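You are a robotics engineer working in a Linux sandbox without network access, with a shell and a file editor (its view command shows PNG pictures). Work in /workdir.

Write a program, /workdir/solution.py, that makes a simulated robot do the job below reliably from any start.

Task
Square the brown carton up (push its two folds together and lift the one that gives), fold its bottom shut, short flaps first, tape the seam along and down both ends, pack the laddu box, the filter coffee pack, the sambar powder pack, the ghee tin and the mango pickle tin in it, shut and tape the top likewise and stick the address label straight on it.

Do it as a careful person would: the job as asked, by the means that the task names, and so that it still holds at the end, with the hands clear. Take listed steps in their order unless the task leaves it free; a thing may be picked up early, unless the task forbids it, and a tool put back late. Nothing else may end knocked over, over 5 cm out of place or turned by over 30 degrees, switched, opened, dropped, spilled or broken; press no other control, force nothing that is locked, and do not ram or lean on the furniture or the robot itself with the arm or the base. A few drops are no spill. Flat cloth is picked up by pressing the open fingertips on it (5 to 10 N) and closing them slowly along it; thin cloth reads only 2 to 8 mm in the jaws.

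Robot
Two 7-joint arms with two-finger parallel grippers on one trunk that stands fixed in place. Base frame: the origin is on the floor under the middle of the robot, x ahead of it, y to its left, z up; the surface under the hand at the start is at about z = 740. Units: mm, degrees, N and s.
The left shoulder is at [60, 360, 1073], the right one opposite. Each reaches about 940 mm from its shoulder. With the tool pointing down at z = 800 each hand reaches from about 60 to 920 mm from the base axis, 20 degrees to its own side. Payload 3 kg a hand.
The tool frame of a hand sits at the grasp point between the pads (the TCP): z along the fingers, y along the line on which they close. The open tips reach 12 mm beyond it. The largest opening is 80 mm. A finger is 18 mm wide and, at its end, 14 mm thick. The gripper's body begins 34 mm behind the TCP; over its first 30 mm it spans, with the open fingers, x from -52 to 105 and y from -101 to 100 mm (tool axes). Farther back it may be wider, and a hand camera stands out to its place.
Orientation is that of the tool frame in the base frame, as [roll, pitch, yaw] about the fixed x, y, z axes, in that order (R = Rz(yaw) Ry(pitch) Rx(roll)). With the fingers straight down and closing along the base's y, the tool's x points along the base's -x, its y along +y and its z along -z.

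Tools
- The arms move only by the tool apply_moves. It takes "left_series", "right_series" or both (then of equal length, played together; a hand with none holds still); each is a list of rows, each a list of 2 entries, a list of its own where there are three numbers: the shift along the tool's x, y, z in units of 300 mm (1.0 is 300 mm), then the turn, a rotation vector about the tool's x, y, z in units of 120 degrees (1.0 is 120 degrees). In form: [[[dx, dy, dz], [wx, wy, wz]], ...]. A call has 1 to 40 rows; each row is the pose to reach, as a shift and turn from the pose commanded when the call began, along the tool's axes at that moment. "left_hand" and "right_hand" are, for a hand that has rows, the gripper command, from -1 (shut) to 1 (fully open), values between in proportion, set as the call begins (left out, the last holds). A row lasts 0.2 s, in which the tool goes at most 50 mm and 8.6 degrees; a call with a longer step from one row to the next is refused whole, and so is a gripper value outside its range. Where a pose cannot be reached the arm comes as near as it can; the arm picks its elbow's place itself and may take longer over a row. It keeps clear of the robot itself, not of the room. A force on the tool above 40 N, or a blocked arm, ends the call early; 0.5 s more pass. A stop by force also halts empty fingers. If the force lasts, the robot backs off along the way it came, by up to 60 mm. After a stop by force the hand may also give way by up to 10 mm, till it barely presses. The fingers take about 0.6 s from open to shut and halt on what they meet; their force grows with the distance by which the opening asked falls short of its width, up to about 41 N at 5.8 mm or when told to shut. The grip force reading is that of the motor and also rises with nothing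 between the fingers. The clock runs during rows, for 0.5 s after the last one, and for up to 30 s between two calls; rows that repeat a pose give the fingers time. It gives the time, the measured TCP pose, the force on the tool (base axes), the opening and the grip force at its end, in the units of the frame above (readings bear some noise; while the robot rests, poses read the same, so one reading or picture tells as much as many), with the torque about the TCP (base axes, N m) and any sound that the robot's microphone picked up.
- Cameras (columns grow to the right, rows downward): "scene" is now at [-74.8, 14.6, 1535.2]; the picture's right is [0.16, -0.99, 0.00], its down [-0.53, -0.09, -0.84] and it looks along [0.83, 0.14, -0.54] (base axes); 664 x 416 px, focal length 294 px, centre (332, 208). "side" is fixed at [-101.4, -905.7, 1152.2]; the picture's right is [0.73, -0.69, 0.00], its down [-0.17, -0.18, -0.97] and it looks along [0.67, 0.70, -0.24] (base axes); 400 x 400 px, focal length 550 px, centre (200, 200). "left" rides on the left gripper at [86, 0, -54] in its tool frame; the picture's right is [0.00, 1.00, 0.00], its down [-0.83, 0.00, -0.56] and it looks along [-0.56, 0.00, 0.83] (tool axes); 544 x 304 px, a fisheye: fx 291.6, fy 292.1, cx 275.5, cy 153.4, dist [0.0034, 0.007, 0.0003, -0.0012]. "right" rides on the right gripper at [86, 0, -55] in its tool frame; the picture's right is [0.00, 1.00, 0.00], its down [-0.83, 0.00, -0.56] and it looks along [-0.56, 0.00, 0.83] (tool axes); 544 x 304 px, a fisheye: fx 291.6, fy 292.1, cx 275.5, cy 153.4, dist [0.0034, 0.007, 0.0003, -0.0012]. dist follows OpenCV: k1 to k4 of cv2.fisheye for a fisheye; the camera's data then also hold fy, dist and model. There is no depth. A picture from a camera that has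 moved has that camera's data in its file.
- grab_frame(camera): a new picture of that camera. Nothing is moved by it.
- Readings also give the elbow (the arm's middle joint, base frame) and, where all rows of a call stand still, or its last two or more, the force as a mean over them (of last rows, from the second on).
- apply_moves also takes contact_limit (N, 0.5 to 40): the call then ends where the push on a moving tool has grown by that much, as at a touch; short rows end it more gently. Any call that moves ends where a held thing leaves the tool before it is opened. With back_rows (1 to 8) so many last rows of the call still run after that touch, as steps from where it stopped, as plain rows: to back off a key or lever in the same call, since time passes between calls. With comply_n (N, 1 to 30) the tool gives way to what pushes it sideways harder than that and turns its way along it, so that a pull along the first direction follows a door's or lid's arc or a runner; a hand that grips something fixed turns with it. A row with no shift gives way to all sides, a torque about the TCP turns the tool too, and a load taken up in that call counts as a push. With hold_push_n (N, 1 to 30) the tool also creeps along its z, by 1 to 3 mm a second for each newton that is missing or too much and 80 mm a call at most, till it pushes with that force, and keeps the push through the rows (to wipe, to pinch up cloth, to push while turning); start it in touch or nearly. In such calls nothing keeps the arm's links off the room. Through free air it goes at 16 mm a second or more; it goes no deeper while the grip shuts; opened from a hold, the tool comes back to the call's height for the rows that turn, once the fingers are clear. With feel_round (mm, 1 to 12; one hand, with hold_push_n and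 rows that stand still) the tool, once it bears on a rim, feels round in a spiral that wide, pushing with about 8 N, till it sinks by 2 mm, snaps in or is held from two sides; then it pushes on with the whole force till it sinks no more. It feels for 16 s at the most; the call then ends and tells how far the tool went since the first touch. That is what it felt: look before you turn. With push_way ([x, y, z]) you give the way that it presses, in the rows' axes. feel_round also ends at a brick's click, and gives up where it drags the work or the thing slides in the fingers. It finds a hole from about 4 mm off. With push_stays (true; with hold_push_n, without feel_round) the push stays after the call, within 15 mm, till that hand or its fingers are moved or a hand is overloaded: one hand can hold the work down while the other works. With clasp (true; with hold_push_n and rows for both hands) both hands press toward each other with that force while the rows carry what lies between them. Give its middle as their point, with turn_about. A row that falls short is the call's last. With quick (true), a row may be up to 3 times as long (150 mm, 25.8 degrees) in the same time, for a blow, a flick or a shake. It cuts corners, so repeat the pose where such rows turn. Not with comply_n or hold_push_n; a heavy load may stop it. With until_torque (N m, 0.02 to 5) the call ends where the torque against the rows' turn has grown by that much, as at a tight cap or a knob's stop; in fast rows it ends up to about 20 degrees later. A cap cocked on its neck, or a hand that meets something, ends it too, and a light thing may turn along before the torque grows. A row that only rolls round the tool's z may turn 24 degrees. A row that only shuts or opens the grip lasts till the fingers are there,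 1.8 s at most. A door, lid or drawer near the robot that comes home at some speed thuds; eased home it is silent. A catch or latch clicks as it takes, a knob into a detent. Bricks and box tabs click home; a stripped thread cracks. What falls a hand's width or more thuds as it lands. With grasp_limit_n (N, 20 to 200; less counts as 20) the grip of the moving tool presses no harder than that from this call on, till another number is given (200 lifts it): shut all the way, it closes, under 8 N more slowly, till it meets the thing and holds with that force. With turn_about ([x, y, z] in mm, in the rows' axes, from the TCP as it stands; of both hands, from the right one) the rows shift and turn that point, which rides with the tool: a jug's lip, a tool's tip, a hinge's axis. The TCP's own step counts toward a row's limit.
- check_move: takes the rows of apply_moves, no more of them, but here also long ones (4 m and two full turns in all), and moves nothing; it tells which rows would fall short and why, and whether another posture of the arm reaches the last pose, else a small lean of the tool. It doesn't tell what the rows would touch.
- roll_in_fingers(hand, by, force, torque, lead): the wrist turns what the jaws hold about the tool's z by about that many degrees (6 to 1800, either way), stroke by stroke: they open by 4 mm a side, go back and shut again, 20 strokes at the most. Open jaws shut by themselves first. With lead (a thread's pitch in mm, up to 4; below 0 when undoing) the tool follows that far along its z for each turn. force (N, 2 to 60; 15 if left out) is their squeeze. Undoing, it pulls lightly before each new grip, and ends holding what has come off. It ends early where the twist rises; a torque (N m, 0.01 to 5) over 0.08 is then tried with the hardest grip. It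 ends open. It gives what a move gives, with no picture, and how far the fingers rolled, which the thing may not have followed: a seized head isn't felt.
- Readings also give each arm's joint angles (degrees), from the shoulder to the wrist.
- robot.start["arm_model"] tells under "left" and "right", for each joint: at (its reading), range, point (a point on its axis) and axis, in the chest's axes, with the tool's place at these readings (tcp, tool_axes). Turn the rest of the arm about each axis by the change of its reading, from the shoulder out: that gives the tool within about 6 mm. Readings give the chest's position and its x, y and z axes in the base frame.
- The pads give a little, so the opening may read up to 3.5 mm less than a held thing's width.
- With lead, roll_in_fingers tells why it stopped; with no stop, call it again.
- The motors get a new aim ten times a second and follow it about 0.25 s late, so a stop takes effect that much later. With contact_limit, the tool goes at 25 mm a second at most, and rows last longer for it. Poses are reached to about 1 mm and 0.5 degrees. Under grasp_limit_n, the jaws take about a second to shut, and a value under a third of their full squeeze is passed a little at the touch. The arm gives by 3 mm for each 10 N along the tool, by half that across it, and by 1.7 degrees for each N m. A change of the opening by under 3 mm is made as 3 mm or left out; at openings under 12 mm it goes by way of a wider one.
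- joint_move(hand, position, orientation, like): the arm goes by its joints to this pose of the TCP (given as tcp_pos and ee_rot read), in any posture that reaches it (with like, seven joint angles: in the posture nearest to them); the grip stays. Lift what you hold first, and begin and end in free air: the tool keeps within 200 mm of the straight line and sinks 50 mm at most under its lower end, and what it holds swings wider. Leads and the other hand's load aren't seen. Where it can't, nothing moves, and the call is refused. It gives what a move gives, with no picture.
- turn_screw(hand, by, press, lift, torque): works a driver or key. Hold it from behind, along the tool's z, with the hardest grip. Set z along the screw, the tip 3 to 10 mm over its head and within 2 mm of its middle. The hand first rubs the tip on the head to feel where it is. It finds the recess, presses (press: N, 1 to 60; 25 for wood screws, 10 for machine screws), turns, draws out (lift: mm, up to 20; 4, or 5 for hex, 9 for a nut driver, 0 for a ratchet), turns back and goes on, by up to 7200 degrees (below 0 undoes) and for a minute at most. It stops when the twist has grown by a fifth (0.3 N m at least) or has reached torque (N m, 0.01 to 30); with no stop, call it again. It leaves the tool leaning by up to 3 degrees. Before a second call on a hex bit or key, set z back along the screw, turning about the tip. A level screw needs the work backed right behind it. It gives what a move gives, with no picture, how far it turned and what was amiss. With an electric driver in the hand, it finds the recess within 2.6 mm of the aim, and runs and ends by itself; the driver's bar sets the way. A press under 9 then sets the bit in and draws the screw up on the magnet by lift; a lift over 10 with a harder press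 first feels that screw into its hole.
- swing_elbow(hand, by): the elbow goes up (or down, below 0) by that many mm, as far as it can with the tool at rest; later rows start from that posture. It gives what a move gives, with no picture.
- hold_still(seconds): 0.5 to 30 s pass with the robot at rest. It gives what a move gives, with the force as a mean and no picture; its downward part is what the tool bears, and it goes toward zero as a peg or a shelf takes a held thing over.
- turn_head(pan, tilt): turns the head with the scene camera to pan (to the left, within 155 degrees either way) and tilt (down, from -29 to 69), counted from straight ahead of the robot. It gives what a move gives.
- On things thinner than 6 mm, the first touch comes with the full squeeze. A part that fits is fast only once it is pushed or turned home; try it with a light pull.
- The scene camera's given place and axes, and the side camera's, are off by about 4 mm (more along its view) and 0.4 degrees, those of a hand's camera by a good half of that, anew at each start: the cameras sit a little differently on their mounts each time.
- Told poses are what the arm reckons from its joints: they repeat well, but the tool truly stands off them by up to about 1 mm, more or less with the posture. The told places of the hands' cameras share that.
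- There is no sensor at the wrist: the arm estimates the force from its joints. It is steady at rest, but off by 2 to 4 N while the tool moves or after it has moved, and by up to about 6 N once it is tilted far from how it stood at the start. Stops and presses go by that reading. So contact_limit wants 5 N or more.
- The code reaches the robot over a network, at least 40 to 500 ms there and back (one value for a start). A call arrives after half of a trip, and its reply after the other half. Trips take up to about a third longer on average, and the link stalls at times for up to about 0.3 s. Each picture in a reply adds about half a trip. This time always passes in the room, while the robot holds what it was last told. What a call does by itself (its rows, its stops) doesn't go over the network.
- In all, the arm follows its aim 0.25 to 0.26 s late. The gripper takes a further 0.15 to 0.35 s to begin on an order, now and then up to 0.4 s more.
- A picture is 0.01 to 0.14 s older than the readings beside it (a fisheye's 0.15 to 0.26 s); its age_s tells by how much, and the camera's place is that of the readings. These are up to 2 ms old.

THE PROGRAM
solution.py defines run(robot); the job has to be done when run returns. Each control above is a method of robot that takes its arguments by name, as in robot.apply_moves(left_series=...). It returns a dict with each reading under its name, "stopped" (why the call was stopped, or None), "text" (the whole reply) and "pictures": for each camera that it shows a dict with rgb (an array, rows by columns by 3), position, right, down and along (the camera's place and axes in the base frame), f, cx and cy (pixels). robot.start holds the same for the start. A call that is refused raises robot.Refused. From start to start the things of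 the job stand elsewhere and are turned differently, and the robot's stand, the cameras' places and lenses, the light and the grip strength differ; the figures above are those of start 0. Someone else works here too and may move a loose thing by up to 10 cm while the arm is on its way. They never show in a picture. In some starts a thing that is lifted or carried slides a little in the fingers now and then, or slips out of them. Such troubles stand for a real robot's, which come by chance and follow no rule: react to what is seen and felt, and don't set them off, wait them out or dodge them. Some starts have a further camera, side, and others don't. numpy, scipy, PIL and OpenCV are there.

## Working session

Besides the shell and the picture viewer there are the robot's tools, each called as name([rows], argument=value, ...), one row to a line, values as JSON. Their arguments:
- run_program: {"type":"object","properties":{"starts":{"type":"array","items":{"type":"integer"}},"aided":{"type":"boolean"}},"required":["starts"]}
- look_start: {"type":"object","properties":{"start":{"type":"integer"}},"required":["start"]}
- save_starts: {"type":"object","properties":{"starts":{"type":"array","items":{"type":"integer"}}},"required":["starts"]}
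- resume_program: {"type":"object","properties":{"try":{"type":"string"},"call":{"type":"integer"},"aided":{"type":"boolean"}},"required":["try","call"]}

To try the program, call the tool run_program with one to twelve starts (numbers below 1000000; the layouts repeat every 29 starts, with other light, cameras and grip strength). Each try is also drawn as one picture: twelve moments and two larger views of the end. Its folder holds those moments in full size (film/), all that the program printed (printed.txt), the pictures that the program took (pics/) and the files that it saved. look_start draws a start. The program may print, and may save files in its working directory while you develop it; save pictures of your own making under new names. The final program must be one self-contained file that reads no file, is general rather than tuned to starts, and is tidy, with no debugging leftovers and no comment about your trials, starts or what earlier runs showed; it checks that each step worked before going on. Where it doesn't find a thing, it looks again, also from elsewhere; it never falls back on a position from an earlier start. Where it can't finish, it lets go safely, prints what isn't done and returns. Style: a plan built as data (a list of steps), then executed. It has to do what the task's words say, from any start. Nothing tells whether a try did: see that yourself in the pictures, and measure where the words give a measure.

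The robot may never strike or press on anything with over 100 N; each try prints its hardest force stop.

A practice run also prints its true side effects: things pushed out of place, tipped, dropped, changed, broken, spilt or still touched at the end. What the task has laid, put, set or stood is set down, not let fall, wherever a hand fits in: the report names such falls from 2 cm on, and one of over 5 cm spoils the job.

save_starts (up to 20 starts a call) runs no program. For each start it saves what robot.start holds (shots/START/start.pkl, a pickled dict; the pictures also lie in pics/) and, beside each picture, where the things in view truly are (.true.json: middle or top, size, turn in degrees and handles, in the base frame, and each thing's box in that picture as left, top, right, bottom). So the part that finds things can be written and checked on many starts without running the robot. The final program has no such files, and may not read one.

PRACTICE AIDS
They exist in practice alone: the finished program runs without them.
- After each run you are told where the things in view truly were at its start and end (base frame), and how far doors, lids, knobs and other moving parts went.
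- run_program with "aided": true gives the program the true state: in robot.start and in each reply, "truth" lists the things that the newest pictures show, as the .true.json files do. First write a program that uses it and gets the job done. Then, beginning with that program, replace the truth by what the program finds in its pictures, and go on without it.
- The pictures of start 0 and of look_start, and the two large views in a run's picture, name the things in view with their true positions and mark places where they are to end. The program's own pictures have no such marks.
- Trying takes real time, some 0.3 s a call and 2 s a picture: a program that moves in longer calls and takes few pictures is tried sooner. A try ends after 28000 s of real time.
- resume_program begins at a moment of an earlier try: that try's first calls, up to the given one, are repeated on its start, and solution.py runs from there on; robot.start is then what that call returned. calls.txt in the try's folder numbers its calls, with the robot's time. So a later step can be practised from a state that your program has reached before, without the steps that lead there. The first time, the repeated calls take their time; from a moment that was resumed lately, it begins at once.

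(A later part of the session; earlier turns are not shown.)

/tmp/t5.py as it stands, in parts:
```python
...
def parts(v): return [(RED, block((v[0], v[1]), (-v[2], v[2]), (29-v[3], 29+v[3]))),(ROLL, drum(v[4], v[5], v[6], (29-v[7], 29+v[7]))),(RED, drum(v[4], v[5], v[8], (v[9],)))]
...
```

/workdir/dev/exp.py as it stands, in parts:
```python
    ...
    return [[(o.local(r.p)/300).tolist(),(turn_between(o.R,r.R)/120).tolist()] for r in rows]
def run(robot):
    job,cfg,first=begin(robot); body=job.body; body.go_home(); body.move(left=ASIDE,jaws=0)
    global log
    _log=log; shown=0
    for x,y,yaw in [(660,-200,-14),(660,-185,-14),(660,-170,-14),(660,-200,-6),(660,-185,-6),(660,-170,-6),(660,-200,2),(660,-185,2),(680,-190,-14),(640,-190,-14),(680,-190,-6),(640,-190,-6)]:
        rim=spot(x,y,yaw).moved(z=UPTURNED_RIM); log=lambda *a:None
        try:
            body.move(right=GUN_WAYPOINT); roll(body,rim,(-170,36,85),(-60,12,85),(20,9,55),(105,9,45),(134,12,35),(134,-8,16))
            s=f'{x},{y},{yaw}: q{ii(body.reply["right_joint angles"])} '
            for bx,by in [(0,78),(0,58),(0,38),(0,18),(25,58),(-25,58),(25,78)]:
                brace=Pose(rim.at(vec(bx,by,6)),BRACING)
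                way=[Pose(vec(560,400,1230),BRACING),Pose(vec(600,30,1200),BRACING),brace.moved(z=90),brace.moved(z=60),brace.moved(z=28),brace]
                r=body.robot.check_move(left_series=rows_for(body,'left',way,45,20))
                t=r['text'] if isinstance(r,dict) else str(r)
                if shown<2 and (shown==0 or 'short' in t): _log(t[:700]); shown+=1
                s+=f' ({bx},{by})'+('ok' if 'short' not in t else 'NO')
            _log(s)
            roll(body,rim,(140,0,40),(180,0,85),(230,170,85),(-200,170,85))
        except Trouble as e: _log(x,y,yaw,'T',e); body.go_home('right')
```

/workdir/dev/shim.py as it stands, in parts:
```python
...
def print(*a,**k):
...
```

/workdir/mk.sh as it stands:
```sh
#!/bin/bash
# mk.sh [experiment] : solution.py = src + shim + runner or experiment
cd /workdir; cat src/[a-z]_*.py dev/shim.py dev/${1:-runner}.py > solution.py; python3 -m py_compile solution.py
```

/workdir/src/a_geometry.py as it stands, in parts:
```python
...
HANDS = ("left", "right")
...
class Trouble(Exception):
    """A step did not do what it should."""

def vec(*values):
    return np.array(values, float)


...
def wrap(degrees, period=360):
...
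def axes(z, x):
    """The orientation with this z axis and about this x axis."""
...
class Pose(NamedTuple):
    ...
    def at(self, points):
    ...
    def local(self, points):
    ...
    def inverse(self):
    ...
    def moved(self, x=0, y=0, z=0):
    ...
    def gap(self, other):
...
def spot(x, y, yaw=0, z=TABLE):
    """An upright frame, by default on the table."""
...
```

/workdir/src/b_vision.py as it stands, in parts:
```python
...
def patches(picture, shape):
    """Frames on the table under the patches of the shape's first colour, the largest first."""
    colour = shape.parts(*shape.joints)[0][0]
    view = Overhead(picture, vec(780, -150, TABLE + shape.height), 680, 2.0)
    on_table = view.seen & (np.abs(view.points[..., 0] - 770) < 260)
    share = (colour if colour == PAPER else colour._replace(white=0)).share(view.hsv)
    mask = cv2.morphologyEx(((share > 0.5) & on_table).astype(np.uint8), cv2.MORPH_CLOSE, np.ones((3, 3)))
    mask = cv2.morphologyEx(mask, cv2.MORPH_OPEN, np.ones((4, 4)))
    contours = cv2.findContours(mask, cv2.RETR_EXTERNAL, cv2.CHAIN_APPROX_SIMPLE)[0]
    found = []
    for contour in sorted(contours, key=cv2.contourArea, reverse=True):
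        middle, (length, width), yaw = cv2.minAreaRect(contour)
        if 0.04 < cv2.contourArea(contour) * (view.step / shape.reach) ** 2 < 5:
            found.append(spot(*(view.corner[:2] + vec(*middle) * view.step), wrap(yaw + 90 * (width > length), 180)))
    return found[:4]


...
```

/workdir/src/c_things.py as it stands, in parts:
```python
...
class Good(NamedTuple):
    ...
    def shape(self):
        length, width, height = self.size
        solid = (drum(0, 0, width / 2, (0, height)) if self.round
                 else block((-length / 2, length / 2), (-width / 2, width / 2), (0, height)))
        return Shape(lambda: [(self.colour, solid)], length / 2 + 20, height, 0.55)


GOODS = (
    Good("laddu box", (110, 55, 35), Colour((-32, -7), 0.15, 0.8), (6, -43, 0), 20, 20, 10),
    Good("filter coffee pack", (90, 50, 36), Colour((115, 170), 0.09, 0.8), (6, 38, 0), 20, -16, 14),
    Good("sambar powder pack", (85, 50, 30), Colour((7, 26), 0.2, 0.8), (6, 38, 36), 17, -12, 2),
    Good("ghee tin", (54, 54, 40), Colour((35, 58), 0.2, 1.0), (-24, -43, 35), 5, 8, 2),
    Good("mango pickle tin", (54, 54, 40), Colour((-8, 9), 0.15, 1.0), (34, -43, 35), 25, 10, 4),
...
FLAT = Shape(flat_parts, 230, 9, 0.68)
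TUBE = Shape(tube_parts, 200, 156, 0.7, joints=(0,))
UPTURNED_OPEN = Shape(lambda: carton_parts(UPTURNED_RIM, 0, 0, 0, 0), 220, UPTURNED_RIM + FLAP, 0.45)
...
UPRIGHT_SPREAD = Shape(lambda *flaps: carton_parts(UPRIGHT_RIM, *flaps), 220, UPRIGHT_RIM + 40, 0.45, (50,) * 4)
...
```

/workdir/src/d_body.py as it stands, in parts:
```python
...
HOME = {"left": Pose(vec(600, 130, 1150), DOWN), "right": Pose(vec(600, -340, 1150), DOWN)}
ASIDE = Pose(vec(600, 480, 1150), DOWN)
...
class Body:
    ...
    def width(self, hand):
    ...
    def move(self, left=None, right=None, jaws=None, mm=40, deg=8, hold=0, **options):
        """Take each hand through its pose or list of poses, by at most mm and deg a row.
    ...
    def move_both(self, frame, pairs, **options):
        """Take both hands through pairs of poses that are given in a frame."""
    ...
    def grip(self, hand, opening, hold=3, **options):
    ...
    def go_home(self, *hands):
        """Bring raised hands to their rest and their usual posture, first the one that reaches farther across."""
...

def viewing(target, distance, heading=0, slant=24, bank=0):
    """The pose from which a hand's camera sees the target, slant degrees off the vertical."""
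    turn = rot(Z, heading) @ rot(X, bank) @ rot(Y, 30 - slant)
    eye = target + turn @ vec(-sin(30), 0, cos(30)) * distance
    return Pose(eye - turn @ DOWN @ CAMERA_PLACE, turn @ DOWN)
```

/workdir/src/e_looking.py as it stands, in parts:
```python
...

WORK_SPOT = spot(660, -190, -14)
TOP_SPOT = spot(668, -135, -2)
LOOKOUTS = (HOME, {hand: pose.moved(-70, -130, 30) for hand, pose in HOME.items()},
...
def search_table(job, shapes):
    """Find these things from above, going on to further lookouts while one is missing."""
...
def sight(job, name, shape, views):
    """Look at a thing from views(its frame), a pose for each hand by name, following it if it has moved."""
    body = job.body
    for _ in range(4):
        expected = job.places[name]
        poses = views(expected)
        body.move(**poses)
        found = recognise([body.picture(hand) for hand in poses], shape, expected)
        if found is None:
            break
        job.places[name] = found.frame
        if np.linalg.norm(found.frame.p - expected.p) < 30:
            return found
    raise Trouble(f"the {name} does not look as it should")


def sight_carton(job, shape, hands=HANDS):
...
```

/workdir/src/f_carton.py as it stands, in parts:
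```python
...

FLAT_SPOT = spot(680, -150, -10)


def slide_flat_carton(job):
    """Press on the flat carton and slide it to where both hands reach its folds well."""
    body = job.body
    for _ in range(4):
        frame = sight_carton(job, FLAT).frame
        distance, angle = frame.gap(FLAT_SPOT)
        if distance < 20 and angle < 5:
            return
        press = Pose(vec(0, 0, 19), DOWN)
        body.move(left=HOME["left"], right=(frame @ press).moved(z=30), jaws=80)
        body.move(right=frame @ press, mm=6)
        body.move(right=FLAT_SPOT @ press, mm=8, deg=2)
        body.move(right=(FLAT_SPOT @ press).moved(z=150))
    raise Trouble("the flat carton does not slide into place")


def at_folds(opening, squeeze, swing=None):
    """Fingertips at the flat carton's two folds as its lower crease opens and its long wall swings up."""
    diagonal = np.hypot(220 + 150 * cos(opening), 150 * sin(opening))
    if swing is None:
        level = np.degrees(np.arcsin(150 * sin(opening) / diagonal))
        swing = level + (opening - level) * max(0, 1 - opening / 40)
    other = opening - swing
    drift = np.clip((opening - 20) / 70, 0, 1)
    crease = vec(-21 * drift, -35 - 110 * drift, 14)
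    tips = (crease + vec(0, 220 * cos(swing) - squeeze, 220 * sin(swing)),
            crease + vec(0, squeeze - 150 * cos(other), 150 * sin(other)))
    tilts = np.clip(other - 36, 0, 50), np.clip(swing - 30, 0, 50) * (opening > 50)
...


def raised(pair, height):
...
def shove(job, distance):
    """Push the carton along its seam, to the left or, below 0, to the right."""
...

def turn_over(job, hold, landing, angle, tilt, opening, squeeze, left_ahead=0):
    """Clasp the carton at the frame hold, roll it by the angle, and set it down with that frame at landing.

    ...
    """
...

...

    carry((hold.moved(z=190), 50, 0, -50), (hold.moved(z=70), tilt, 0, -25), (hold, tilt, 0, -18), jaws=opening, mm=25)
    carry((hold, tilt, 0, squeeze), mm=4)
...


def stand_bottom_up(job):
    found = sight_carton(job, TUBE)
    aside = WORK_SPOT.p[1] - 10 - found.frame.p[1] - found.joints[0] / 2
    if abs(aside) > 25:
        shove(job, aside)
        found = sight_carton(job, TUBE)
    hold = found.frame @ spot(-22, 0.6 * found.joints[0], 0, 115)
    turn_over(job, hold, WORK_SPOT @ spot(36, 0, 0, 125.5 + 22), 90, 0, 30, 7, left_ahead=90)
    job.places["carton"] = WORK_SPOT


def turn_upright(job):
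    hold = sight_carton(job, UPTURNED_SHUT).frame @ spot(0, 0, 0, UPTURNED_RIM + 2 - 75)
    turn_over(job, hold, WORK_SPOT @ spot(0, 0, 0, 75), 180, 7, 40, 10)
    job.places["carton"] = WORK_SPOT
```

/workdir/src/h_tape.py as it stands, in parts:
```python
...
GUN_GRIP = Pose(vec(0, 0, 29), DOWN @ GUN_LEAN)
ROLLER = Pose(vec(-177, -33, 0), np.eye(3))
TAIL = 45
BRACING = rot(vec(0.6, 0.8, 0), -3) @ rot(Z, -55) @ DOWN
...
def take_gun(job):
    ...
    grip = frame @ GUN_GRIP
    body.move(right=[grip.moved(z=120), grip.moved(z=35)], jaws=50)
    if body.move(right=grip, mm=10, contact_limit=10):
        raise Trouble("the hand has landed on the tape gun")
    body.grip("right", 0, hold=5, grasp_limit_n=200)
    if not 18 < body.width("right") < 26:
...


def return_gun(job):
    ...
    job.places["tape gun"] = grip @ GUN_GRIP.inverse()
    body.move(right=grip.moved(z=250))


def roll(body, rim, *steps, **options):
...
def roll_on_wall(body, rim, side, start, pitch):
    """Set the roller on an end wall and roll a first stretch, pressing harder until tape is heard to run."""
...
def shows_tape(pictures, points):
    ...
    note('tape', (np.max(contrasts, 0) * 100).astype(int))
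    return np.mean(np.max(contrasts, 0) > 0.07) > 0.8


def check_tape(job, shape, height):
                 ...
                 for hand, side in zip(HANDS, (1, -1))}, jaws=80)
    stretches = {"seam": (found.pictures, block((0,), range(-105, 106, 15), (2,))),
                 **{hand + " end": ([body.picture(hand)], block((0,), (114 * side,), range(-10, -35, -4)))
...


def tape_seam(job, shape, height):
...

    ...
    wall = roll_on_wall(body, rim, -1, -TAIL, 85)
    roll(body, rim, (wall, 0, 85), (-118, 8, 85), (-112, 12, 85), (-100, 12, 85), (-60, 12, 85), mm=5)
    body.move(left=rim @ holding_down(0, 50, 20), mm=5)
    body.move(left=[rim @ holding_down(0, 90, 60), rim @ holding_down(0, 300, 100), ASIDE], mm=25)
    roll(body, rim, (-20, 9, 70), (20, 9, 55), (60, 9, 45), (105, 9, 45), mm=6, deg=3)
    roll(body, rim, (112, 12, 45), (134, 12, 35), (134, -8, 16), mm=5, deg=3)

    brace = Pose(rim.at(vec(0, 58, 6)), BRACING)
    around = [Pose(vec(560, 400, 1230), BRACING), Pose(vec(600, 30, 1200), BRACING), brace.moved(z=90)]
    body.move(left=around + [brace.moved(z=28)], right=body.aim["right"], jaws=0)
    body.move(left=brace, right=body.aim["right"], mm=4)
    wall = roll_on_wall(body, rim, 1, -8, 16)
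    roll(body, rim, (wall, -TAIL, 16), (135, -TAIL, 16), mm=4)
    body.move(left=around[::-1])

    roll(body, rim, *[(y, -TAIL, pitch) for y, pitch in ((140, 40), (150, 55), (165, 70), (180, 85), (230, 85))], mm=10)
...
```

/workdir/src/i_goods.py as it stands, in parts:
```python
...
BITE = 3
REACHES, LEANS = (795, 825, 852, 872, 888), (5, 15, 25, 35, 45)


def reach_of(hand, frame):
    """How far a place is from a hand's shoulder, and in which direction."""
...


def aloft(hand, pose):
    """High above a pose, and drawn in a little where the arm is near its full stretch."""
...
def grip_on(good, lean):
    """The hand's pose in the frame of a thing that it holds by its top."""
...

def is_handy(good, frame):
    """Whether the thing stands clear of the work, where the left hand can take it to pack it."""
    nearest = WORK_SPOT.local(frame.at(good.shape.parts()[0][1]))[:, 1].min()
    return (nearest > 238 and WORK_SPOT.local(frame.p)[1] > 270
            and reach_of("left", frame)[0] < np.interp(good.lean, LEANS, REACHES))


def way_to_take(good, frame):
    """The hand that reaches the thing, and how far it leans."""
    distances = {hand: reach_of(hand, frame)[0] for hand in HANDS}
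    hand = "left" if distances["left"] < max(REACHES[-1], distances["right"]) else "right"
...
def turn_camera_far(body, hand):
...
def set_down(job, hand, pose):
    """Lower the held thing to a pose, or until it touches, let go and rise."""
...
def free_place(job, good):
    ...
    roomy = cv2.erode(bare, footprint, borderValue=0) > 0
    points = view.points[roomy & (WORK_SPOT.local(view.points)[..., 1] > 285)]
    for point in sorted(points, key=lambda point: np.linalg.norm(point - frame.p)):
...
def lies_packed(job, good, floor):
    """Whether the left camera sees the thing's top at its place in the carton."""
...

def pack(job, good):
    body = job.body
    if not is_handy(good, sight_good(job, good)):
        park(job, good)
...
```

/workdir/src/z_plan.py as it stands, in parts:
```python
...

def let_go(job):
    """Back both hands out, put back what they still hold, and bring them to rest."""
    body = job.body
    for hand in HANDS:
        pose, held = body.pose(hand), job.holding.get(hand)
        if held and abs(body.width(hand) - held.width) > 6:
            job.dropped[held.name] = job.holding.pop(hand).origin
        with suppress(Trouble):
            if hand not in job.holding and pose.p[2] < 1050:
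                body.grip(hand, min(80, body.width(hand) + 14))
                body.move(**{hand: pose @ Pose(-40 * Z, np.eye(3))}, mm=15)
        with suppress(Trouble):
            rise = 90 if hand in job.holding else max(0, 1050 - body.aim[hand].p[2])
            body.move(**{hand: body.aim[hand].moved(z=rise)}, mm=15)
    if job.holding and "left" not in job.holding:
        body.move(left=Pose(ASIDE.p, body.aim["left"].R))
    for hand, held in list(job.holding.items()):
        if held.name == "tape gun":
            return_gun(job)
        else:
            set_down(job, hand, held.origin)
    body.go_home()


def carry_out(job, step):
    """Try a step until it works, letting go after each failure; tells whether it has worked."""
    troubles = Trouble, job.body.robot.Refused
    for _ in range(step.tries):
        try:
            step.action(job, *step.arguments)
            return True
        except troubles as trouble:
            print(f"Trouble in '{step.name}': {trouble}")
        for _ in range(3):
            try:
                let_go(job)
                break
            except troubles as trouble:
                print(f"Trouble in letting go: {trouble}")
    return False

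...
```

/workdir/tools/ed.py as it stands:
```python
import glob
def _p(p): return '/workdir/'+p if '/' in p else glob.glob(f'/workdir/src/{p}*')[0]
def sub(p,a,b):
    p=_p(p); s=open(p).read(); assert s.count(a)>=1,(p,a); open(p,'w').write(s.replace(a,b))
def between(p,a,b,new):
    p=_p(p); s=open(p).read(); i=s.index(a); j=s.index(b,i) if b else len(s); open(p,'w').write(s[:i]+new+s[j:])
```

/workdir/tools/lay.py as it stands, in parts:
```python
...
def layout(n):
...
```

```bash
cd /workdir && cat > /tmp/e.py <<'E'
exec(open('/workdir/tools/ed.py').read())
sub('b_vision','''            found.append(spot(*(view.corner[:2] + vec(*middle) * view.step), wrap(yaw + 90 * (width > length), 180)))
    return found[:4]''','''            found += [spot(*(view.corner[:2] + vec(*middle) * view.step), wrap(yaw + turn, 180)) for turn in (0, 90)]
    return found[:8]''')
sub('b_vision','middle, (length, width), yaw =','middle, _, yaw =')
sub('a_geom','''def vec(''','''class Lost(Trouble):
    """A thing is not where it was last seen."""

    def __init__(self, name, shape):
        super().__init__(f"the {name} is not to be seen at its place")
        self.sought = {name: shape}


def vec(''')
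sub('e_look','''    raise Trouble(f"the {name} does not look as it should")''','''    raise Lost(name, shape)''')
sub('e_look','''WORK_SPOT = spot(660, -190, -14)
TOP_SPOT''','''FLAT_SPOT = spot(672, -160, -10)
BOTTOM_SPOT = spot(658, -182, -4)
WORK_SPOT = spot(660, -190, -14)
TOP_SPOT''')
between('f_carton','FLAT_SPOT = spot','def at_folds','''
def slide_flat_carton(job):
    """Press on both ends of the flat carton and slide it to where the hands reach its folds well."""
    body = job.body
    for _ in range(4):
        frame = sight_carton(job, FLAT).frame
        distance, angle = frame.gap(FLAT_SPOT)
        if distance < 10 and angle < 3:
            return
        nearer = np.clip(reach_of("left", frame @ spot(0, 120, 0, 0))[0] - 770, 0, 60)
        pressing = [Pose(vec(-nearer * side, 120 * side, 19), axes(-Z, side * Y)) for side in (1, -1)]
        body.move_both(frame, [raised(pressing, 130), raised(pressing, 14)], jaws=50)
        body.move_both(frame, [pressing], mm=2.5)
        body.move_both(FLAT_SPOT, [pressing], mm=8, deg=2)
        body.move_both(FLAT_SPOT, [raised(pressing, 150)])
        job.places["carton"] = FLAT_SPOT
    raise Trouble("the flat carton does not slide into place")


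''')
sub('f_carton','''    aside = WORK_SPOT.p[1] - 10 - found.frame.p[1] - found.joints[0] / 2
    if abs(aside) > 25:
        shove(job, aside)
        found = sight_carton(job, TUBE)
    hold = found.frame @ spot(-22, 0.6 * found.joints[0], 0, 115)
    turn_over(job, hold, WORK_SPOT @ spot(36, 0, 0, 125.5 + 22), 90, 0, 30, 7, left_ahead=90)
    job.places["carton"] = WORK_SPOT''','''    aside = WORK_SPOT.p[1] - 18 - found.frame.p[1] - found.joints[0] / 2
    if abs(aside) > 18:
        shove(job, aside)
        found = sight_carton(job, TUBE)
    skew, = found.joints
    height = np.sqrt(150 ** 2 - skew ** 2) - 20
    hold = found.frame @ spot(-22, 0.82 * skew, 0, height)
    turn_over(job, hold, BOTTOM_SPOT @ spot(height - 79, 0, 0, 125.5 + 22), 90, 2, 22, 7, left_ahead=90)
    job.places["carton"] = BOTTOM_SPOT''')
sub('f_carton','(hold, tilt, 0, -18), jaws','(hold, tilt, 0, -14), jaws')
# reach_of moves to the body part
s=open('/workdir/src/i_goods.py').read(); i=s.index('def reach_of'); j=s.index('def aloft'); fn=s[i:j]; open('/workdir/src/i_goods.py','w').write(s[:i]+s[j:])
sub('d_body','def viewing(',fn+'def viewing(')
between('i_goods','def is_handy','def way_to_take','''def is_handy(good, frame):
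    """Whether the thing stands clear of the work, where the left hand can take it to pack it."""
    outline = frame.at(good.shape.parts()[0][1])
    in_the_way = any(abs(x) < half_width and y < extent
                     for lane, half_width, extent in LANES for x, y, _ in lane.local(outline))
    return (not in_the_way and WORK_SPOT.local(frame.p)[1] > 270
            and reach_of("left", frame)[0] < np.interp(good.lean, LEANS, REACHES))


''')
sub('i_goods','''(5, 15, 25, 35, 45)
''','''(5, 15, 25, 35, 45)
LANES = ((FLAT_SPOT, 48, 225), (FLAT_SPOT, 140, 200), (WORK_SPOT, 70, 245))  # frame, half width, extent to the left
''')
sub('i_goods','[..., 1] > 285','[..., 1] > 295')
sub('h_tape','''ROLLER =''','''OFF_THE_ROLL = GUN_GRIP.inverse() @ GUN_GRIP.moved(-12, 0, 5)
ROLLER =''')
sub('h_tape','''    body.move(right=[grip.moved(z=120), grip.moved(z=35)], jaws=50)
    if body.move(right=grip, mm=10, contact_limit=10):
        raise Trouble("the hand has landed on the tape gun")
''','''    behind = grip @ OFF_THE_ROLL
    body.move(right=[behind.moved(z=115), behind.moved(z=30)], jaws=50)
    if body.move(right=behind, mm=10, contact_limit=10):
        raise Trouble("the hand has landed on the tape gun")
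    body.move(right=[grip.moved(z=5), grip], mm=4)
''')
sub('h_tape','''    body.move(right=grip.moved(z=250))''','''    body.move(right=[grip.moved(z=5), grip @ OFF_THE_ROLL, (grip @ OFF_THE_ROLL).moved(z=250)])''')
sub('h_tape','''    brace = Pose(rim.at(vec(0, 58, 6)), BRACING)
    around = [Pose(vec(560, 400, 1230), BRACING), Pose(vec(600, 30, 1200), BRACING), brace.moved(z=90)]
    body.move(left=around + [brace.moved(z=28)], right=body.aim["right"], jaws=0)
    body.move(left=brace, right=body.aim["right"], mm=4)
    wall = roll_on_wall(body, rim, 1, -8, 16)
    roll(body, rim, (wall, -TAIL, 16), (135, -TAIL, 16), mm=4)
    body.move(left=around[::-1])
''','''    brace = Pose(rim.at(vec(0, 64, 6)), BRACING)
    around = [Pose(vec(560, 400, 1230), BRACING), Pose(vec(600, 30, 1200), BRACING), brace.moved(z=90)]
    try:
        body.move(left=around + [brace.moved(z=28)], right=body.aim["right"], jaws=0)
        body.move(left=brace, right=body.aim["right"], mm=4)
        wall = roll_on_wall(body, rim, 1, -8, 16)
        roll(body, rim, (wall, -TAIL, 16), (135, -TAIL, 16), mm=4)
    finally:
        body.move(left=around[::-1])
''')
between('z_plan','def let_go','def run(','''def let_go(job):
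    """Back both hands out, put back what they still hold, and bring them to rest."""
    body = job.body
    for hand, held in list(job.holding.items()):
        body.grip(hand, 0, hold=5)
        if abs(body.width(hand) - held.width) > 6:
            job.dropped[held.name] = job.holding.pop(hand).origin
    for hand in HANDS:
        pose = body.pose(hand)
        with suppress(Trouble):
            if hand not in job.holding and pose.p[2] < 1050:
                body.grip(hand, min(80, body.width(hand) + 14))
                if pose.R[2, 2] > -0.7:
                    body.move(**{hand: pose.moved(*-40 * pose.R[:, 2])}, mm=15)
        with suppress(Trouble):
            rise = 90 if hand in job.holding else max(0, 1050 - body.aim[hand].p[2])
            body.move(**{hand: body.aim[hand].moved(z=rise)}, mm=15)
    if job.holding and "left" not in job.holding:
        body.move(left=Pose(ASIDE.p, body.aim["left"].R))
    for hand, held in list(job.holding.items()):
        if held.name == "tape gun":
            return_gun(job)
        else:
            set_down(job, hand, held.origin)
    body.go_home()


def carry_out(job, step):
    """Try a step until it works, letting go after each failure and searching for what is lost."""
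    troubles = Trouble, job.body.robot.Refused
    sought = {}
    for _ in range(step.tries):
        try:
            if sought:
                search_table(job, sought)
            step.action(job, *step.arguments)
            return True
        except troubles as trouble:
            print(f"Trouble in '{step.name}': {trouble}")
            sought = getattr(trouble, "sought", {})
        for _ in range(3):
            try:
                let_go(job)
                break
            except troubles as trouble:
                print(f"Trouble in letting go: {trouble}")
    return False


''')
sub('i_goods','''def pack(job, good):
    body = job.body
''','''def fell_into_place(job, good):
    body = job.body
    floor = sight_carton(job, UPRIGHT_SPREAD).frame.moved(z=9)
    body.move(right=HOME["right"].moved(y=-80))
    turn_camera_far(body, "left")
    body.move(left=aloft("left", floor @ Pose(vec(*good.place), np.eye(3)) @ grip_on(good, good.lean)), jaws=80)
    return lies_packed(job, good, floor)


def pack(job, good):
    body = job.body
    if job.dropped.pop(good.name, None) and fell_into_place(job, good):
        return
''')
sub('c_things','length / 2 + 20, height, 0.55)','length / 2 + 20, height, 0.6)')
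E
python3 /tmp/e.py; ./res.sh - ; ./mk.sh; cat > /tmp/t.py <<'E'
__name__='x'
exec(open('/workdir/tools/lay.py').read())
for n in range(16):
    P=layout(n); print(n,[g.name[:3] for g in GOODS if not is_handy(g,P[g.name])],end='; ')
E
python3 /tmp/t.py
```

```text
0 ['man']; 1 []; 2 []; 3 []; 4 ['fil', 'ghe', 'man']; 5 ['man']; 6 []; 7 []; 8 []; 9 []; 10 []; 11 []; 12 []; 13 ['lad', 'fil', 'ghe', 'man']; 14 []; 15 []; 
```

```bash
cd /workdir && sed -i 's/vec(-nearer \* side, 120 \* side, 19)/vec(-nearer, 120 * side, 19)/' src/f_carton.py && ./res.sh - - 'spread the top' && ./mk.sh
```

```text
(no output)
```

run_program(starts=[9,12], aided=true)

```text
start 9: the program ran to its end; ended at 141 s after 70 calls; force stops 0; side effects: none; picture: runs/072_start9/film.png
truly, at the start (base frame, mm): brown carton middle [744.0, -97.0, 742.0], turned -120.0 degrees; laddu box middle [657.0, 213.0, 757.0], turned -1.0 degrees; brown carton inside top [706.0, -75.0, 818.0], turned -120.0 degrees; filter coffee pack middle [613.0, 106.0, 758.0], turned -2.0 degrees; sambar powder pack middle [813.0, 245.0, 755.0], turned -13.0 degrees; ghee tin middle [715.0, 109.0, 760.0], turned -109.0 degrees; mango pickle tin middle [843.0, 130.0, 760.0], turned -78.0 degrees; address label middle [903.0, -305.0, 815.0], turned -82.0 degrees; brown carton right bottom flap middle [578.0, -215.0, 744.0], turned to -0.0 degrees (shut 90.0, open 0.0); brown carton back bottom flap middle [593.0, -183.0, 751.0], turned to 0.0 degrees (shut 90.0, open 0.0); brown carton back wall middle [670.0, -227.0, 751.0], turned to 178.0 degrees (shut 90.0, open 0.0); brown carton back top flap middle [747.0, -271.0, 751.0], turned to 0.0 degrees (shut 90.0, open 0.0); brown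 carton front bottom flap middle [667.0, -53.0, 742.0], turned to 0.0 degrees (shut 90.0, open 0.0); brown carton left bottom flap middle [688.0, -24.0, 748.0], turned to 0.0 degrees (shut 90.0, open 0.0); brown carton left wall middle [762.0, -67.0, 748.0], turned to 2.0 degrees (shut 90.0, open 0.0); brown carton front top flap middle [821.0, -141.0, 742.0], turned to 0.0 degrees (shut 90.0, open 0.0)
truly, at the end (base frame, mm): brown carton middle [687.0, -176.0, 742.0], turned -88.0 degrees; laddu box middle [657.0, 213.0, 757.0], turned -1.0 degrees; filter coffee pack middle [613.0, 106.0, 758.0], turned -2.0 degrees; sambar powder pack middle [813.0, 245.0, 755.0], turned -13.0 degrees; ghee tin middle [715.0, 109.0, 760.0], turned -109.0 degrees; mango pickle tin middle [843.0, 130.0, 760.0], turned -78.0 degrees; address label middle [903.0, -305.0, 815.0], turned -82.0 degrees; brown carton back bottom flap middle [599.0, -205.0, 893.0], turned to 0.7 degrees (shut 90.0, open 0.0); brown carton back wall middle [688.0, -202.0, 893.0], turned to 100.2 degrees (shut 90.0, open 0.0); brown carton right bottom flap middle [606.0, -303.0, 817.0], turned to 1.3 degrees (shut 90.0, open 0.0); brown carton back top flap middle [776.0, -199.0, 893.0], turned to 0.1 degrees (shut 90.0, open 0.0); brown carton right wall middle [691.0, -301.0, 817.0], turned to 79.8 degrees (shut 90.0, open 0.0); brown carton right top flap middle [776.0, -298.0, 817.0], turned to 0.1 degrees (shut 90.0, open 0.0); brown carton left bottom flap middle [598.0, -81.0, 818.0], turned to 0.4 degrees (shut 90.0, open 0.0); brown carton left wall middle [683.0, -77.0, 818.0], turned to 79.8 degrees (shut 90.0, open 0.0); brown carton left top flap middle [768.0, -74.0, 818.0], turned to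 -0.0 degrees (shut 90.0, open 0.0)
truly, parts that move: brown carton right bottom flap turns from 90 (shut) to 0 (open) degrees: -0 at the start, -0.1 to 1.3 on the way, 1.3 at the end; brown carton back bottom flap turns from 90 (shut) to 0 (open) degrees: 0 at the start, 0 to 0.7 on the way, 0.7 at the end; brown carton back wall turns from 90 (shut) to 0 (open) degrees: 178 at the start, 65 to 178 on the way, 100.2 at the end; brown carton back top flap turns from 90 (shut) to 0 (open) degrees: 0 at the start, 0 to 0.1 on the way, 0.1 at the end; brown carton front bottom flap turns from 90 (shut) to 0 (open) degrees: 0 at the start, 0 to 0.1 on the way, 0.1 at the end; brown carton left bottom flap turns from 90 (shut) to 0 (open) degrees: 0 at the start, 0 to 0.4 on the way, 0.4 at the end; brown carton left wall turns from 90 (shut) to 0 (open) degrees: 2 at the start, 2 to 115 on the way, 79.8 at the end; brown carton front top flap turns from 90 (shut) to 0 (open) degrees: 0 at the start, 0 to 0 on the way, 0 at the end
Trouble in 'fold the bottom shut': the carton is not to be seen at its place
Trouble in 'fold the bottom shut': the carton is not to be seen at its place

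start 12: the program ran to its end; ended at 771 s after 277 calls; force stops 0; side effects: none; picture: runs/072_start12/film.png
truly, at the start (base frame, mm): brown carton middle [729.0, -115.0, 742.0], turned -104.0 degrees; laddu box middle [624.0, 279.0, 757.0], turned -32.0 degrees; brown carton inside top [686.0, -104.0, 818.0], turned -104.0 degrees; filter coffee pack middle [612.0, 155.0, 758.0], turned -26.0 degrees; sambar powder pack middle [771.0, 253.0, 755.0], turned -9.0 degrees; ghee tin middle [762.0, 81.0, 760.0], turned -83.0 degrees; mango pickle tin middle [854.0, 137.0, 760.0], turned -76.0 degrees; address label middle [891.0, -285.0, 815.0], turned -95.0 degrees; brown carton back bottom flap middle [606.0, -239.0, 751.0], turned to 0.0 degrees (shut 90.0, open 0.0); brown carton right bottom flap middle [601.0, -274.0, 744.0], turned to -0.0 degrees (shut 90.0, open 0.0); brown carton front bottom flap middle [643.0, -93.0, 742.0], turned to 0.0 degrees (shut 90.0, open 0.0); brown carton back wall middle [692.0, -260.0, 751.0], turned to 178.0 degrees (shut 90.0, open 0.0); brown carton left bottom flap middle [655.0, -60.0, 748.0], turned to 0.0 degrees (shut 90.0, open 0.0); brown carton right wall middle [684.0, -295.0, 744.0], turned to 2.0 degrees (shut 90.0, open 0.0); brown carton left wall middle [737.0, -81.0, 748.0], turned to 2.0 degrees (shut 90.0, open 0.0); brown carton back top flap middle [779.0, -282.0, 751.0], turned to 0.0 degrees (shut 90.0, open 0.0)
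truly, at the end (base frame, mm): brown carton middle [583.0, -168.0, 866.0], turned -91.0 degrees; laddu box middle [624.0, 279.0, 757.0], turned -32.0 degrees; brown carton inside top [660.0, -170.0, 911.0], turned -91.0 degrees; filter coffee pack middle [612.0, 155.0, 758.0], turned -26.0 degrees; sambar powder pack middle [771.0, 253.0, 755.0], turned -9.0 degrees; ghee tin middle [762.0, 81.0, 760.0], turned -83.0 degrees; mango pickle tin middle [854.0, 137.0, 760.0], turned -76.0 degrees; address label middle [891.0, -285.0, 815.0], turned -95.0 degrees; brown carton right bottom flap middle [660.0, -246.0, 913.0], turned to 89.7 degrees (shut 90.0, open 0.0); brown carton front bottom flap middle [621.0, -169.0, 917.0], turned to 90.0 degrees (shut 90.0, open 0.0); brown carton right wall middle [658.0, -285.0, 866.0], turned to 87.5 degrees (shut 90.0, open 0.0); brown carton back bottom flap middle [698.0, -177.0, 917.0], turned to 89.8 degrees (shut 90.0, open 0.0); brown carton left bottom flap middle [659.0, -99.0, 913.0], turned to 89.7 degrees (shut 90.0, open 0.0); brown carton left wall middle [662.0, -61.0, 866.0], turned to 87.5 degrees (shut 90.0, open 0.0); brown carton back wall middle [736.0, -177.0, 866.0], turned to 92.5 degrees (shut 90.0, open 0.0); brown carton right top flap middle [657.0, -285.0, 782.0], turned to -0.9 degrees (shut 90.0, open 0.0)
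truly, parts that move: brown carton back bottom flap turns from 90 (shut) to 0 (open) degrees: 0 at the start, -0.6 to 89.8 on the way, 89.8 at the end; brown carton right bottom flap turns from 90 (shut) to 0 (open) degrees: -0 at the start, -0.1 to 119.1 on the way, 89.7 at the end; brown carton front bottom flap turns from 90 (shut) to 0 (open) degrees: 0 at the start, -0.1 to 90 on the way, 90 at the end; brown carton back wall turns from 90 (shut) to 0 (open) degrees: 178 at the start, 64.6 to 178 on the way, 92.5 at the end; brown carton left bottom flap turns from 90 (shut) to 0 (open) degrees: 0 at the start, 0 to 111.6 on the way, 89.7 at the end; brown carton right wall turns from 90 (shut) to 0 (open) degrees: 2 at the start, 2 to 115.4 on the way, 87.5 at the end; brown carton left wall turns from 90 (shut) to 0 (open) degrees: 2 at the start, 2 to 115.4 on the way, 87.5 at the end; brown carton back top flap turns from 90 (shut) to 0 (open) degrees: 0 at the start, -0.3 to 1 on the way, 0.9 at the end
Trouble in 'tape the bottom': there is no tape on the seam
Trouble in 'tape the bottom': there is no tape on the seam
Trouble in 'tape the bottom': there is no tape on the seam
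Trouble in 'tape the bottom': there is no tape on the seam
```

```bash
cd /workdir && python3 tools/sum.py 72 | cut -c1-200; sed -n '/=== square/,/=== fold the bottom/p' runs/072_start9/log.txt | cut -c1-170
```

```text
072_start12 === tape the bottom @68 t=171 real=164 grip ['34'] tube ['[-26]'] tape [2, 77, 101, 3, 74, 103, 1, 80, 104, 1, 80, 99]
     #110 !! Trouble in 'tape the bottom': there is no tape on the seam
     #163 !! Trouble in 'tape the bottom': there is no tape on the seam
     #216 !! Trouble in 'tape the bottom': there is no tape on the seam
     #269 !! Trouble in 'tape the bottom': there is no tape on the seam
     #275 FAIL tape the bottom
072_start9 === fold the bottom shut @45 t=109 real=102 grip [] tube ['[-27]'] tape []
     #24    see TUBE [643,-216] -10.5 [-27] m0.96 s1.00 err[ 1.5 -2.2] 0.5 MOVED 26
     #46    see UPTURNED_OPEN NONE [('[215,679]', 0.0, np.float64(0.0)), ('[689,-186]', 0.37, np.float64(0.96))]
     #46 !! Trouble in 'fold the bottom shut': the carton is not to be seen at its place
     #60    see UPTURNED_OPEN NONE [('[1299,386]', 0.0, np.float64(0.0)), ('[675,-173]', 0.41, np.float64(1.0))]
     #60 !! Trouble in 'fold the bottom shut': the carton is not to be seen at its place
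     #68 FAIL fold the bottom shut
=== square the carton up @5 t=4 real=8
#6 L[635,-9,1016] R[636,-324,1016] | C[744,-97,742]-30  
   see FLAT [708,-166] -29.4  m0.97 s0.99 err[ 3.  -3.2] 0.6 
#9 L[720,-35,773] w49.9 R[603,-244,773] w49.9 | C[744,-97,742]-30  
#10 L[721,-35,764] e[0,1,4]/0 F[-1,2,7] R[603,-245,764] e[0,0,5]/0 F[-4,-1,14] | C[745,-97,743]-30t1  
#11 L[643,-32,763] e[2,0,4]/0 F[4,-2,4] R[602,-267,765] e[3,2,6]/0 F[4,4,10] | C[688,-82,742]-11  
#12 L[642,-33,909] R[599,-269,909] | C[687,-82,742]-11  
#13 L[597,-3,1016] R[597,-317,1016] | C[687,-82,742]-11  
   see FLAT [673,-160] -10.8  m0.96 s1.00 err[ 1.6 -4.3] 0.2 
#16 L[712,42,779] w49.9 R[635,-363,779] w49.9 | C[687,-82,742]-11  
#17 L[712,30,754] e[5,14,0]/1 F[4,24,2] q[18,59,11,76,-14,47,-66] R[638,-349,754] e[-1,-12,0]/1 F[-5,-25,6] q[-4,37,5,118,-9,25,-72] | C[689,-86,742]-11  
#18 L[707,21,810] e[1,3,-1]/0 F[1,7,-2] R[636,-352,771] e[-1,-3,-2]/0 F[0,-5,0] | C[685,-92,771]-11t14 lw=22 
#19 L[661,-110,874] R[608,-392,877] | C[641,-211,804]-11t34 lw=92 
#20 L[667,-83,812] R[626,-296,905] F[0,0,6] | C[644,-200,776]-11t18 lw=115 
#21 L[672,-55,811] | C[642,-215,742]-11 lw=103 
#22 L[678,-25,842] R[618,-336,923] | C[642,-214,742]-11 lw=80 
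#23 L[677,-25,941] R[618,-336,1064] | C[642,-214,742]-11 lw=80 
#24 L[592,-49,1120] R[592,-333,1120] | C[642,-214,742]-11 lw=80 
   see TUBE [643,-216] -10.5 [-27] m0.96 s1.00 err[ 1.5 -2.2] 0.5 MOVED 26
=== stand the carton bottom up @26 t=63 real=64
#27 L[588,-73,1121] R[589,-358,1120] | C[642,-214,742]-11 lw=80 
   see TUBE [642,-216] -10.4 [-28] m0.96 s1.00 err[ 0.6 -1.4] 0.6 
#30 L[600,250,1151] w60.0 R[615,-367,805] w60.0 | C[642,-214,742]-11  
#31 R[622,-321,805] | C[647,-186,742]-10 lw=82 
#32 R[614,-365,1005] | C[647,-186,742]-10  
#33 L[592,-52,1120] R[592,-336,1119] | C[647,-186,742]-10 lw=80 
   see TUBE [648,-187] -10.0 [-29] m0.95 s1.00 err[ 1. -1.] -0.0 
#36 L[646,-68,868] w22.1 R[598,-346,868] w22.1 | C[647,-186,742]-10 lw=80 
#37 L[647,-81,868] e[4,9,0]/1 F[-1,16,2] R[601,-332,868] e[0,-8,1]/1 F[-3,-13,3] | C[649,-188,742]-11 lw=80 
#38 L[717,-60,930] e[2,7,0]/0 F[-4,11,-3] R[698,-311,930] e[1,-7,0]/1 F[0,-9,0] | C[728,-183,801]-5t1  
#39 L[717,-60,931] e[3,6,1]/1 F[-3,13,0] R[698,-312,929] e[0,-7,-1]/1 F[0,-10,3] | C[639,-181,830]-3t49  
#40 L[717,-61,900] e[2,6,3]/1 F[-4,13,7] R[697,-312,899] e[0,-7,2]/1 F[-3,-10,8] | C[661,-181,807]-3t36  
#41 L[717,-60,891] e[3,6,5]/1 F[-6,12,8] R[697,-311,890] e[-1,-7,4]/1 F[-4,-11,12] | C[660,-181,805]-3t34  
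#42 L[716,-44,888] R[696,-326,887] | C[687,-176,742]2 lw=80 
#43 L[721,33,1099] R[691,-403,1100] | C[687,-176,742]2 lw=80 
#44 Jl [21,4,2,101,0,74,23] 
#45 Jr [3,-4,-1,111,0,73,2] 
=== fold the bottom shut @45 t=109 real=102
```

```bash
cd /workdir && grep -h "^   tape \[" runs/072_start12/log.txt | head -4; grep -h "^   tape \[" runs/070_start5/log.txt | head -1;  sed -n '/=== tape the bottom/,/^!!/p' runs/072_start12/log.txt | cut -c1-190 | sed -n 5,40p; ls runs/072_start12/p1[01]*png | head -5; python3 tools/mont.py /tmp/a.png 2 1.5 $(ls runs/072_start12/p10*png | head -2)
```

```text
   tape [40  2  4  2 41 39 45 47 51 44 38 33 36 35 40]
   tape [83 79 83 80 81 77 79]
   tape [101 103 105 103 101 105 104]
   tape [43  3  5  3 40 41 45 51 53 49 41 34 35 33 41]
   tape [47  1 42 33 32 34 36 38 38 34 29 25 21 19 24]
   see TAPE_GUN [781,-537] 31.6  m0.91 s0.92  
#73 (lF[1,1,16]) R[770,-544,804] w50.2 | C[582,-167,866]-1 lw=87 
#74 (lF[1,2,16]) R[770,-544,774] | C[582,-167,866]-1 lw=87 
#75 (lF[1,2,17]) R[780,-538,770] F[-4,2,0] | C[582,-167,866]-1 lw=87 
#76 (lF[0,2,17]) R[780,-538,769] F[-4,2,-1] w22.0 g34 | C[582,-167,866]-1 lw=87 
#77 (lF[2,1,16]) R[780,-537,969] F[-2,0,-5] | C[582,-167,866]-1 lw=87 red[797,-505,968]32 
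#78 (lF[1,2,18]) R[680,-420,1081] F[2,-2,-5] | C[582,-167,866]-1 lw=87 red[710,-412,1063]-8t50 
#79 (lF[1,1,18]) R[656,-360,1132] F[0,-2,-7] | C[582,-167,866]-1 lw=87 red[655,-379,1104]-96t90 
#80 (lF[1,2,18]) R[658,-330,1051] F[-1,-1,-4] | C[582,-167,866]-1 lw=87 red[657,-349,1023]-99t89 
#81 (lF[1,1,18]) R[659,-309,1052] e[0,-3,1]/2 F[-2,-7,-4] | C[582,-167,866]-1 lw=87 red[658,-329,1025]-97t90  heard: rip
#82 (lF[1,2,18]) R[659,-309,1070] e[0,-2,-1]/2 F[-2,-5,-8] | C[582,-167,866]-1 lw=87 red[658,-329,1043]-98t89  heard: rip
#83 (lF[1,1,17]) R[662,-250,1108] F[-1,-2,-7] | C[582,-167,866]-1 lw=87 red[661,-269,1080]-99t89  heard: rip
#84 L[668,-120,955] | C[582,-165,866]-1 lw=87 
#85 L[600,480,1150] | C[582,-165,866]-1 lw=87 
#86 R[673,-24,1077] | C[583,-165,866]-1 lw=87 red[671,-56,1067]-93t90  heard: snap, rrrrrip
#87 R[676,34,1075] | C[583,-165,866]-1 lw=87 red[673,1,1066]-93t90  heard: rrip
#88 R[681,122,989] F[0,-3,-3] | C[583,-165,866]-1 lw=87 red[679,89,996]-93t90 
#89 L[669,-109,950] w0.0 g26 R[680,122,989] F[0,-3,-5] w22.0 g34 | C[583,-165,866]-1 lw=87 
#90 L[670,-109,932] e[1,0,9]/0 F[-2,3,14] R[680,122,989] F[0,-2,-5] | C[584,-165,866]-1 lw=87 
#91 (lF[-2,-1,13]) R[678,107,990] e[-1,3,1]/1 F[2,6,-4] | C[584,-167,866]-1 lw=87 red[675,74,997]-93t90  heard: rip
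#92 (lF[-2,0,13]) R[678,107,969] e[-2,4,0]/1 F[1,5,-2] | C[584,-167,866]-1 lw=87 red[675,74,976]-93t90  heard: rip
#93 (lF[-1,0,13]) R[680,123,952] F[-1,-4,-5] | C[584,-167,866]-1 lw=87 red[678,90,960]-93t90  heard: rip
#94 L[560,400,1230] | C[583,-166,866]-1 lw=87 
#95 R[677,39,1051] F[-2,0,-4] | C[583,-166,866]-1 lw=87 red[675,20,1022]-99t89  heard: snap
#96 R[655,-389,1266] F[1,1,-4] | C[583,-166,866]-1  red[654,-408,1238]-97t90 
#97 R[781,-537,864] F[-2,1,-5] | C[583,-166,866]-1  red[798,-506,865]31t1 
#98 R[781,-538,794] F[-2,0,-6] | C[583,-166,866]-1  red[799,-507,795]31t1 
#99 R[781,-538,768] | C[583,-166,866]-1  red[799,-507,769]31 
#100 R[781,-538,768] w50.0 | C[583,-166,866]-1  
#101 R[771,-544,1025] | C[583,-166,866]-1  
#102 Jr [5,-4,-3,111,0,72,2] 
#103 Jl [19,4,4,101,0,74,23] 
#104 L[628,-43,1106] R[628,-302,1106] | C[583,-166,866]-1 lw=87 
   see UPTURNED_SHUT [663,-175] -1.5  m0.91 s1.00 err[ 3.2 -8. ] -0.5 
#107 L[668,2,968] w79.9 R[658,-354,967] w79.9 | C[583,-166,866]-1 lw=87 
#110 L[599,130,1150] R[600,-340,1149] | C[583,-166,866]-1 lw=87 
runs/072_start12/p105_left.png
runs/072_start12/p106_right.png
runs/072_start12/p108_left.png
runs/072_start12/p109_right.png
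runs/072_start12/p111_scene.png
```

View /tmp/a.png

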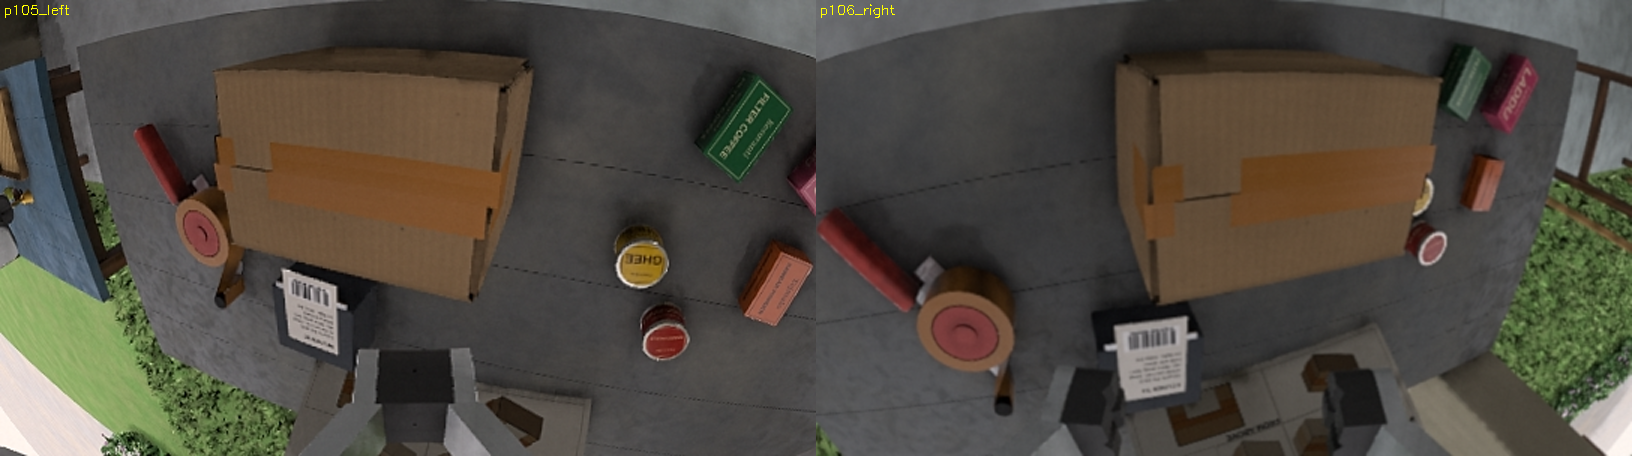

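```bash
cd /workdir && cat > /tmp/e.py <<'E'
exec(open('/workdir/tools/ed.py').read())
sub('h_tape','(wall, 0, 85), (-118, 8, 85), (-112, 12, 85), (-100, 12, 85), (-60, 12, 85)','(wall, 0, 85), (-116, 6, 85), (-110, 8, 85), (-100, 6, 85), (-60, 5, 85)')
sub('h_tape','(-20, 9, 70), (20, 9, 55), (60, 9, 45), (105, 9, 45)','(-20, 5, 70), (20, 5, 55), (60, 5, 45), (105, 6, 45)')
sub('h_tape','return np.mean(np.max(contrasts, 0) > 0.07) > 0.8','return np.sum(np.max(contrasts, 0) < 0.07) <= 1')
sub('h_tape','range(-105, 106, 15)','range(-104, 105, 8)')
sub('f_carton','''    height = np.sqrt(150 ** 2 - skew ** 2) - 20
    hold = found.frame @ spot(-22, 0.82 * skew, 0, height)
    turn_over(job, hold, BOTTOM_SPOT @ spot(height - 79, 0, 0, 125.5 + 22), 90, 2, 22, 7, left_ahead=90)
    job.places["carton"] = BOTTOM_SPOT''','''    height = np.sqrt(150 ** 2 - skew ** 2) - 23
    hold = found.frame @ spot(-21, 0.8 * skew, 0, height)
    turn_over(job, hold, BOTTOM_SPOT @ spot(height - 79, 0, 0, 125.5 + 21), 90, 2, {"left": 26, "right": 42}, left_ahead=90)
    job.places["carton"] = BOTTOM_SPOT
    sight_carton(job, UPTURNED_OPEN)''')
sub('f_carton','WORK_SPOT.p[1] - 18 - found','WORK_SPOT.p[1] - 22 - found')
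sub('f_carton','if abs(aside) > 18:','if abs(aside) > 22:')
sub('f_carton','tilt, opening, squeeze, left_ahead=0)','tilt, opening, left_ahead=0)')
sub('f_carton','''    body = job.body

    def carry''','''    body, squeeze = job.body, 10

    def carry''')
sub('f_carton','180, 7, 40, 10)','180, 7, 40)')
E
python3 /tmp/e.py; ./mk.sh
```

```text
(no output)
```

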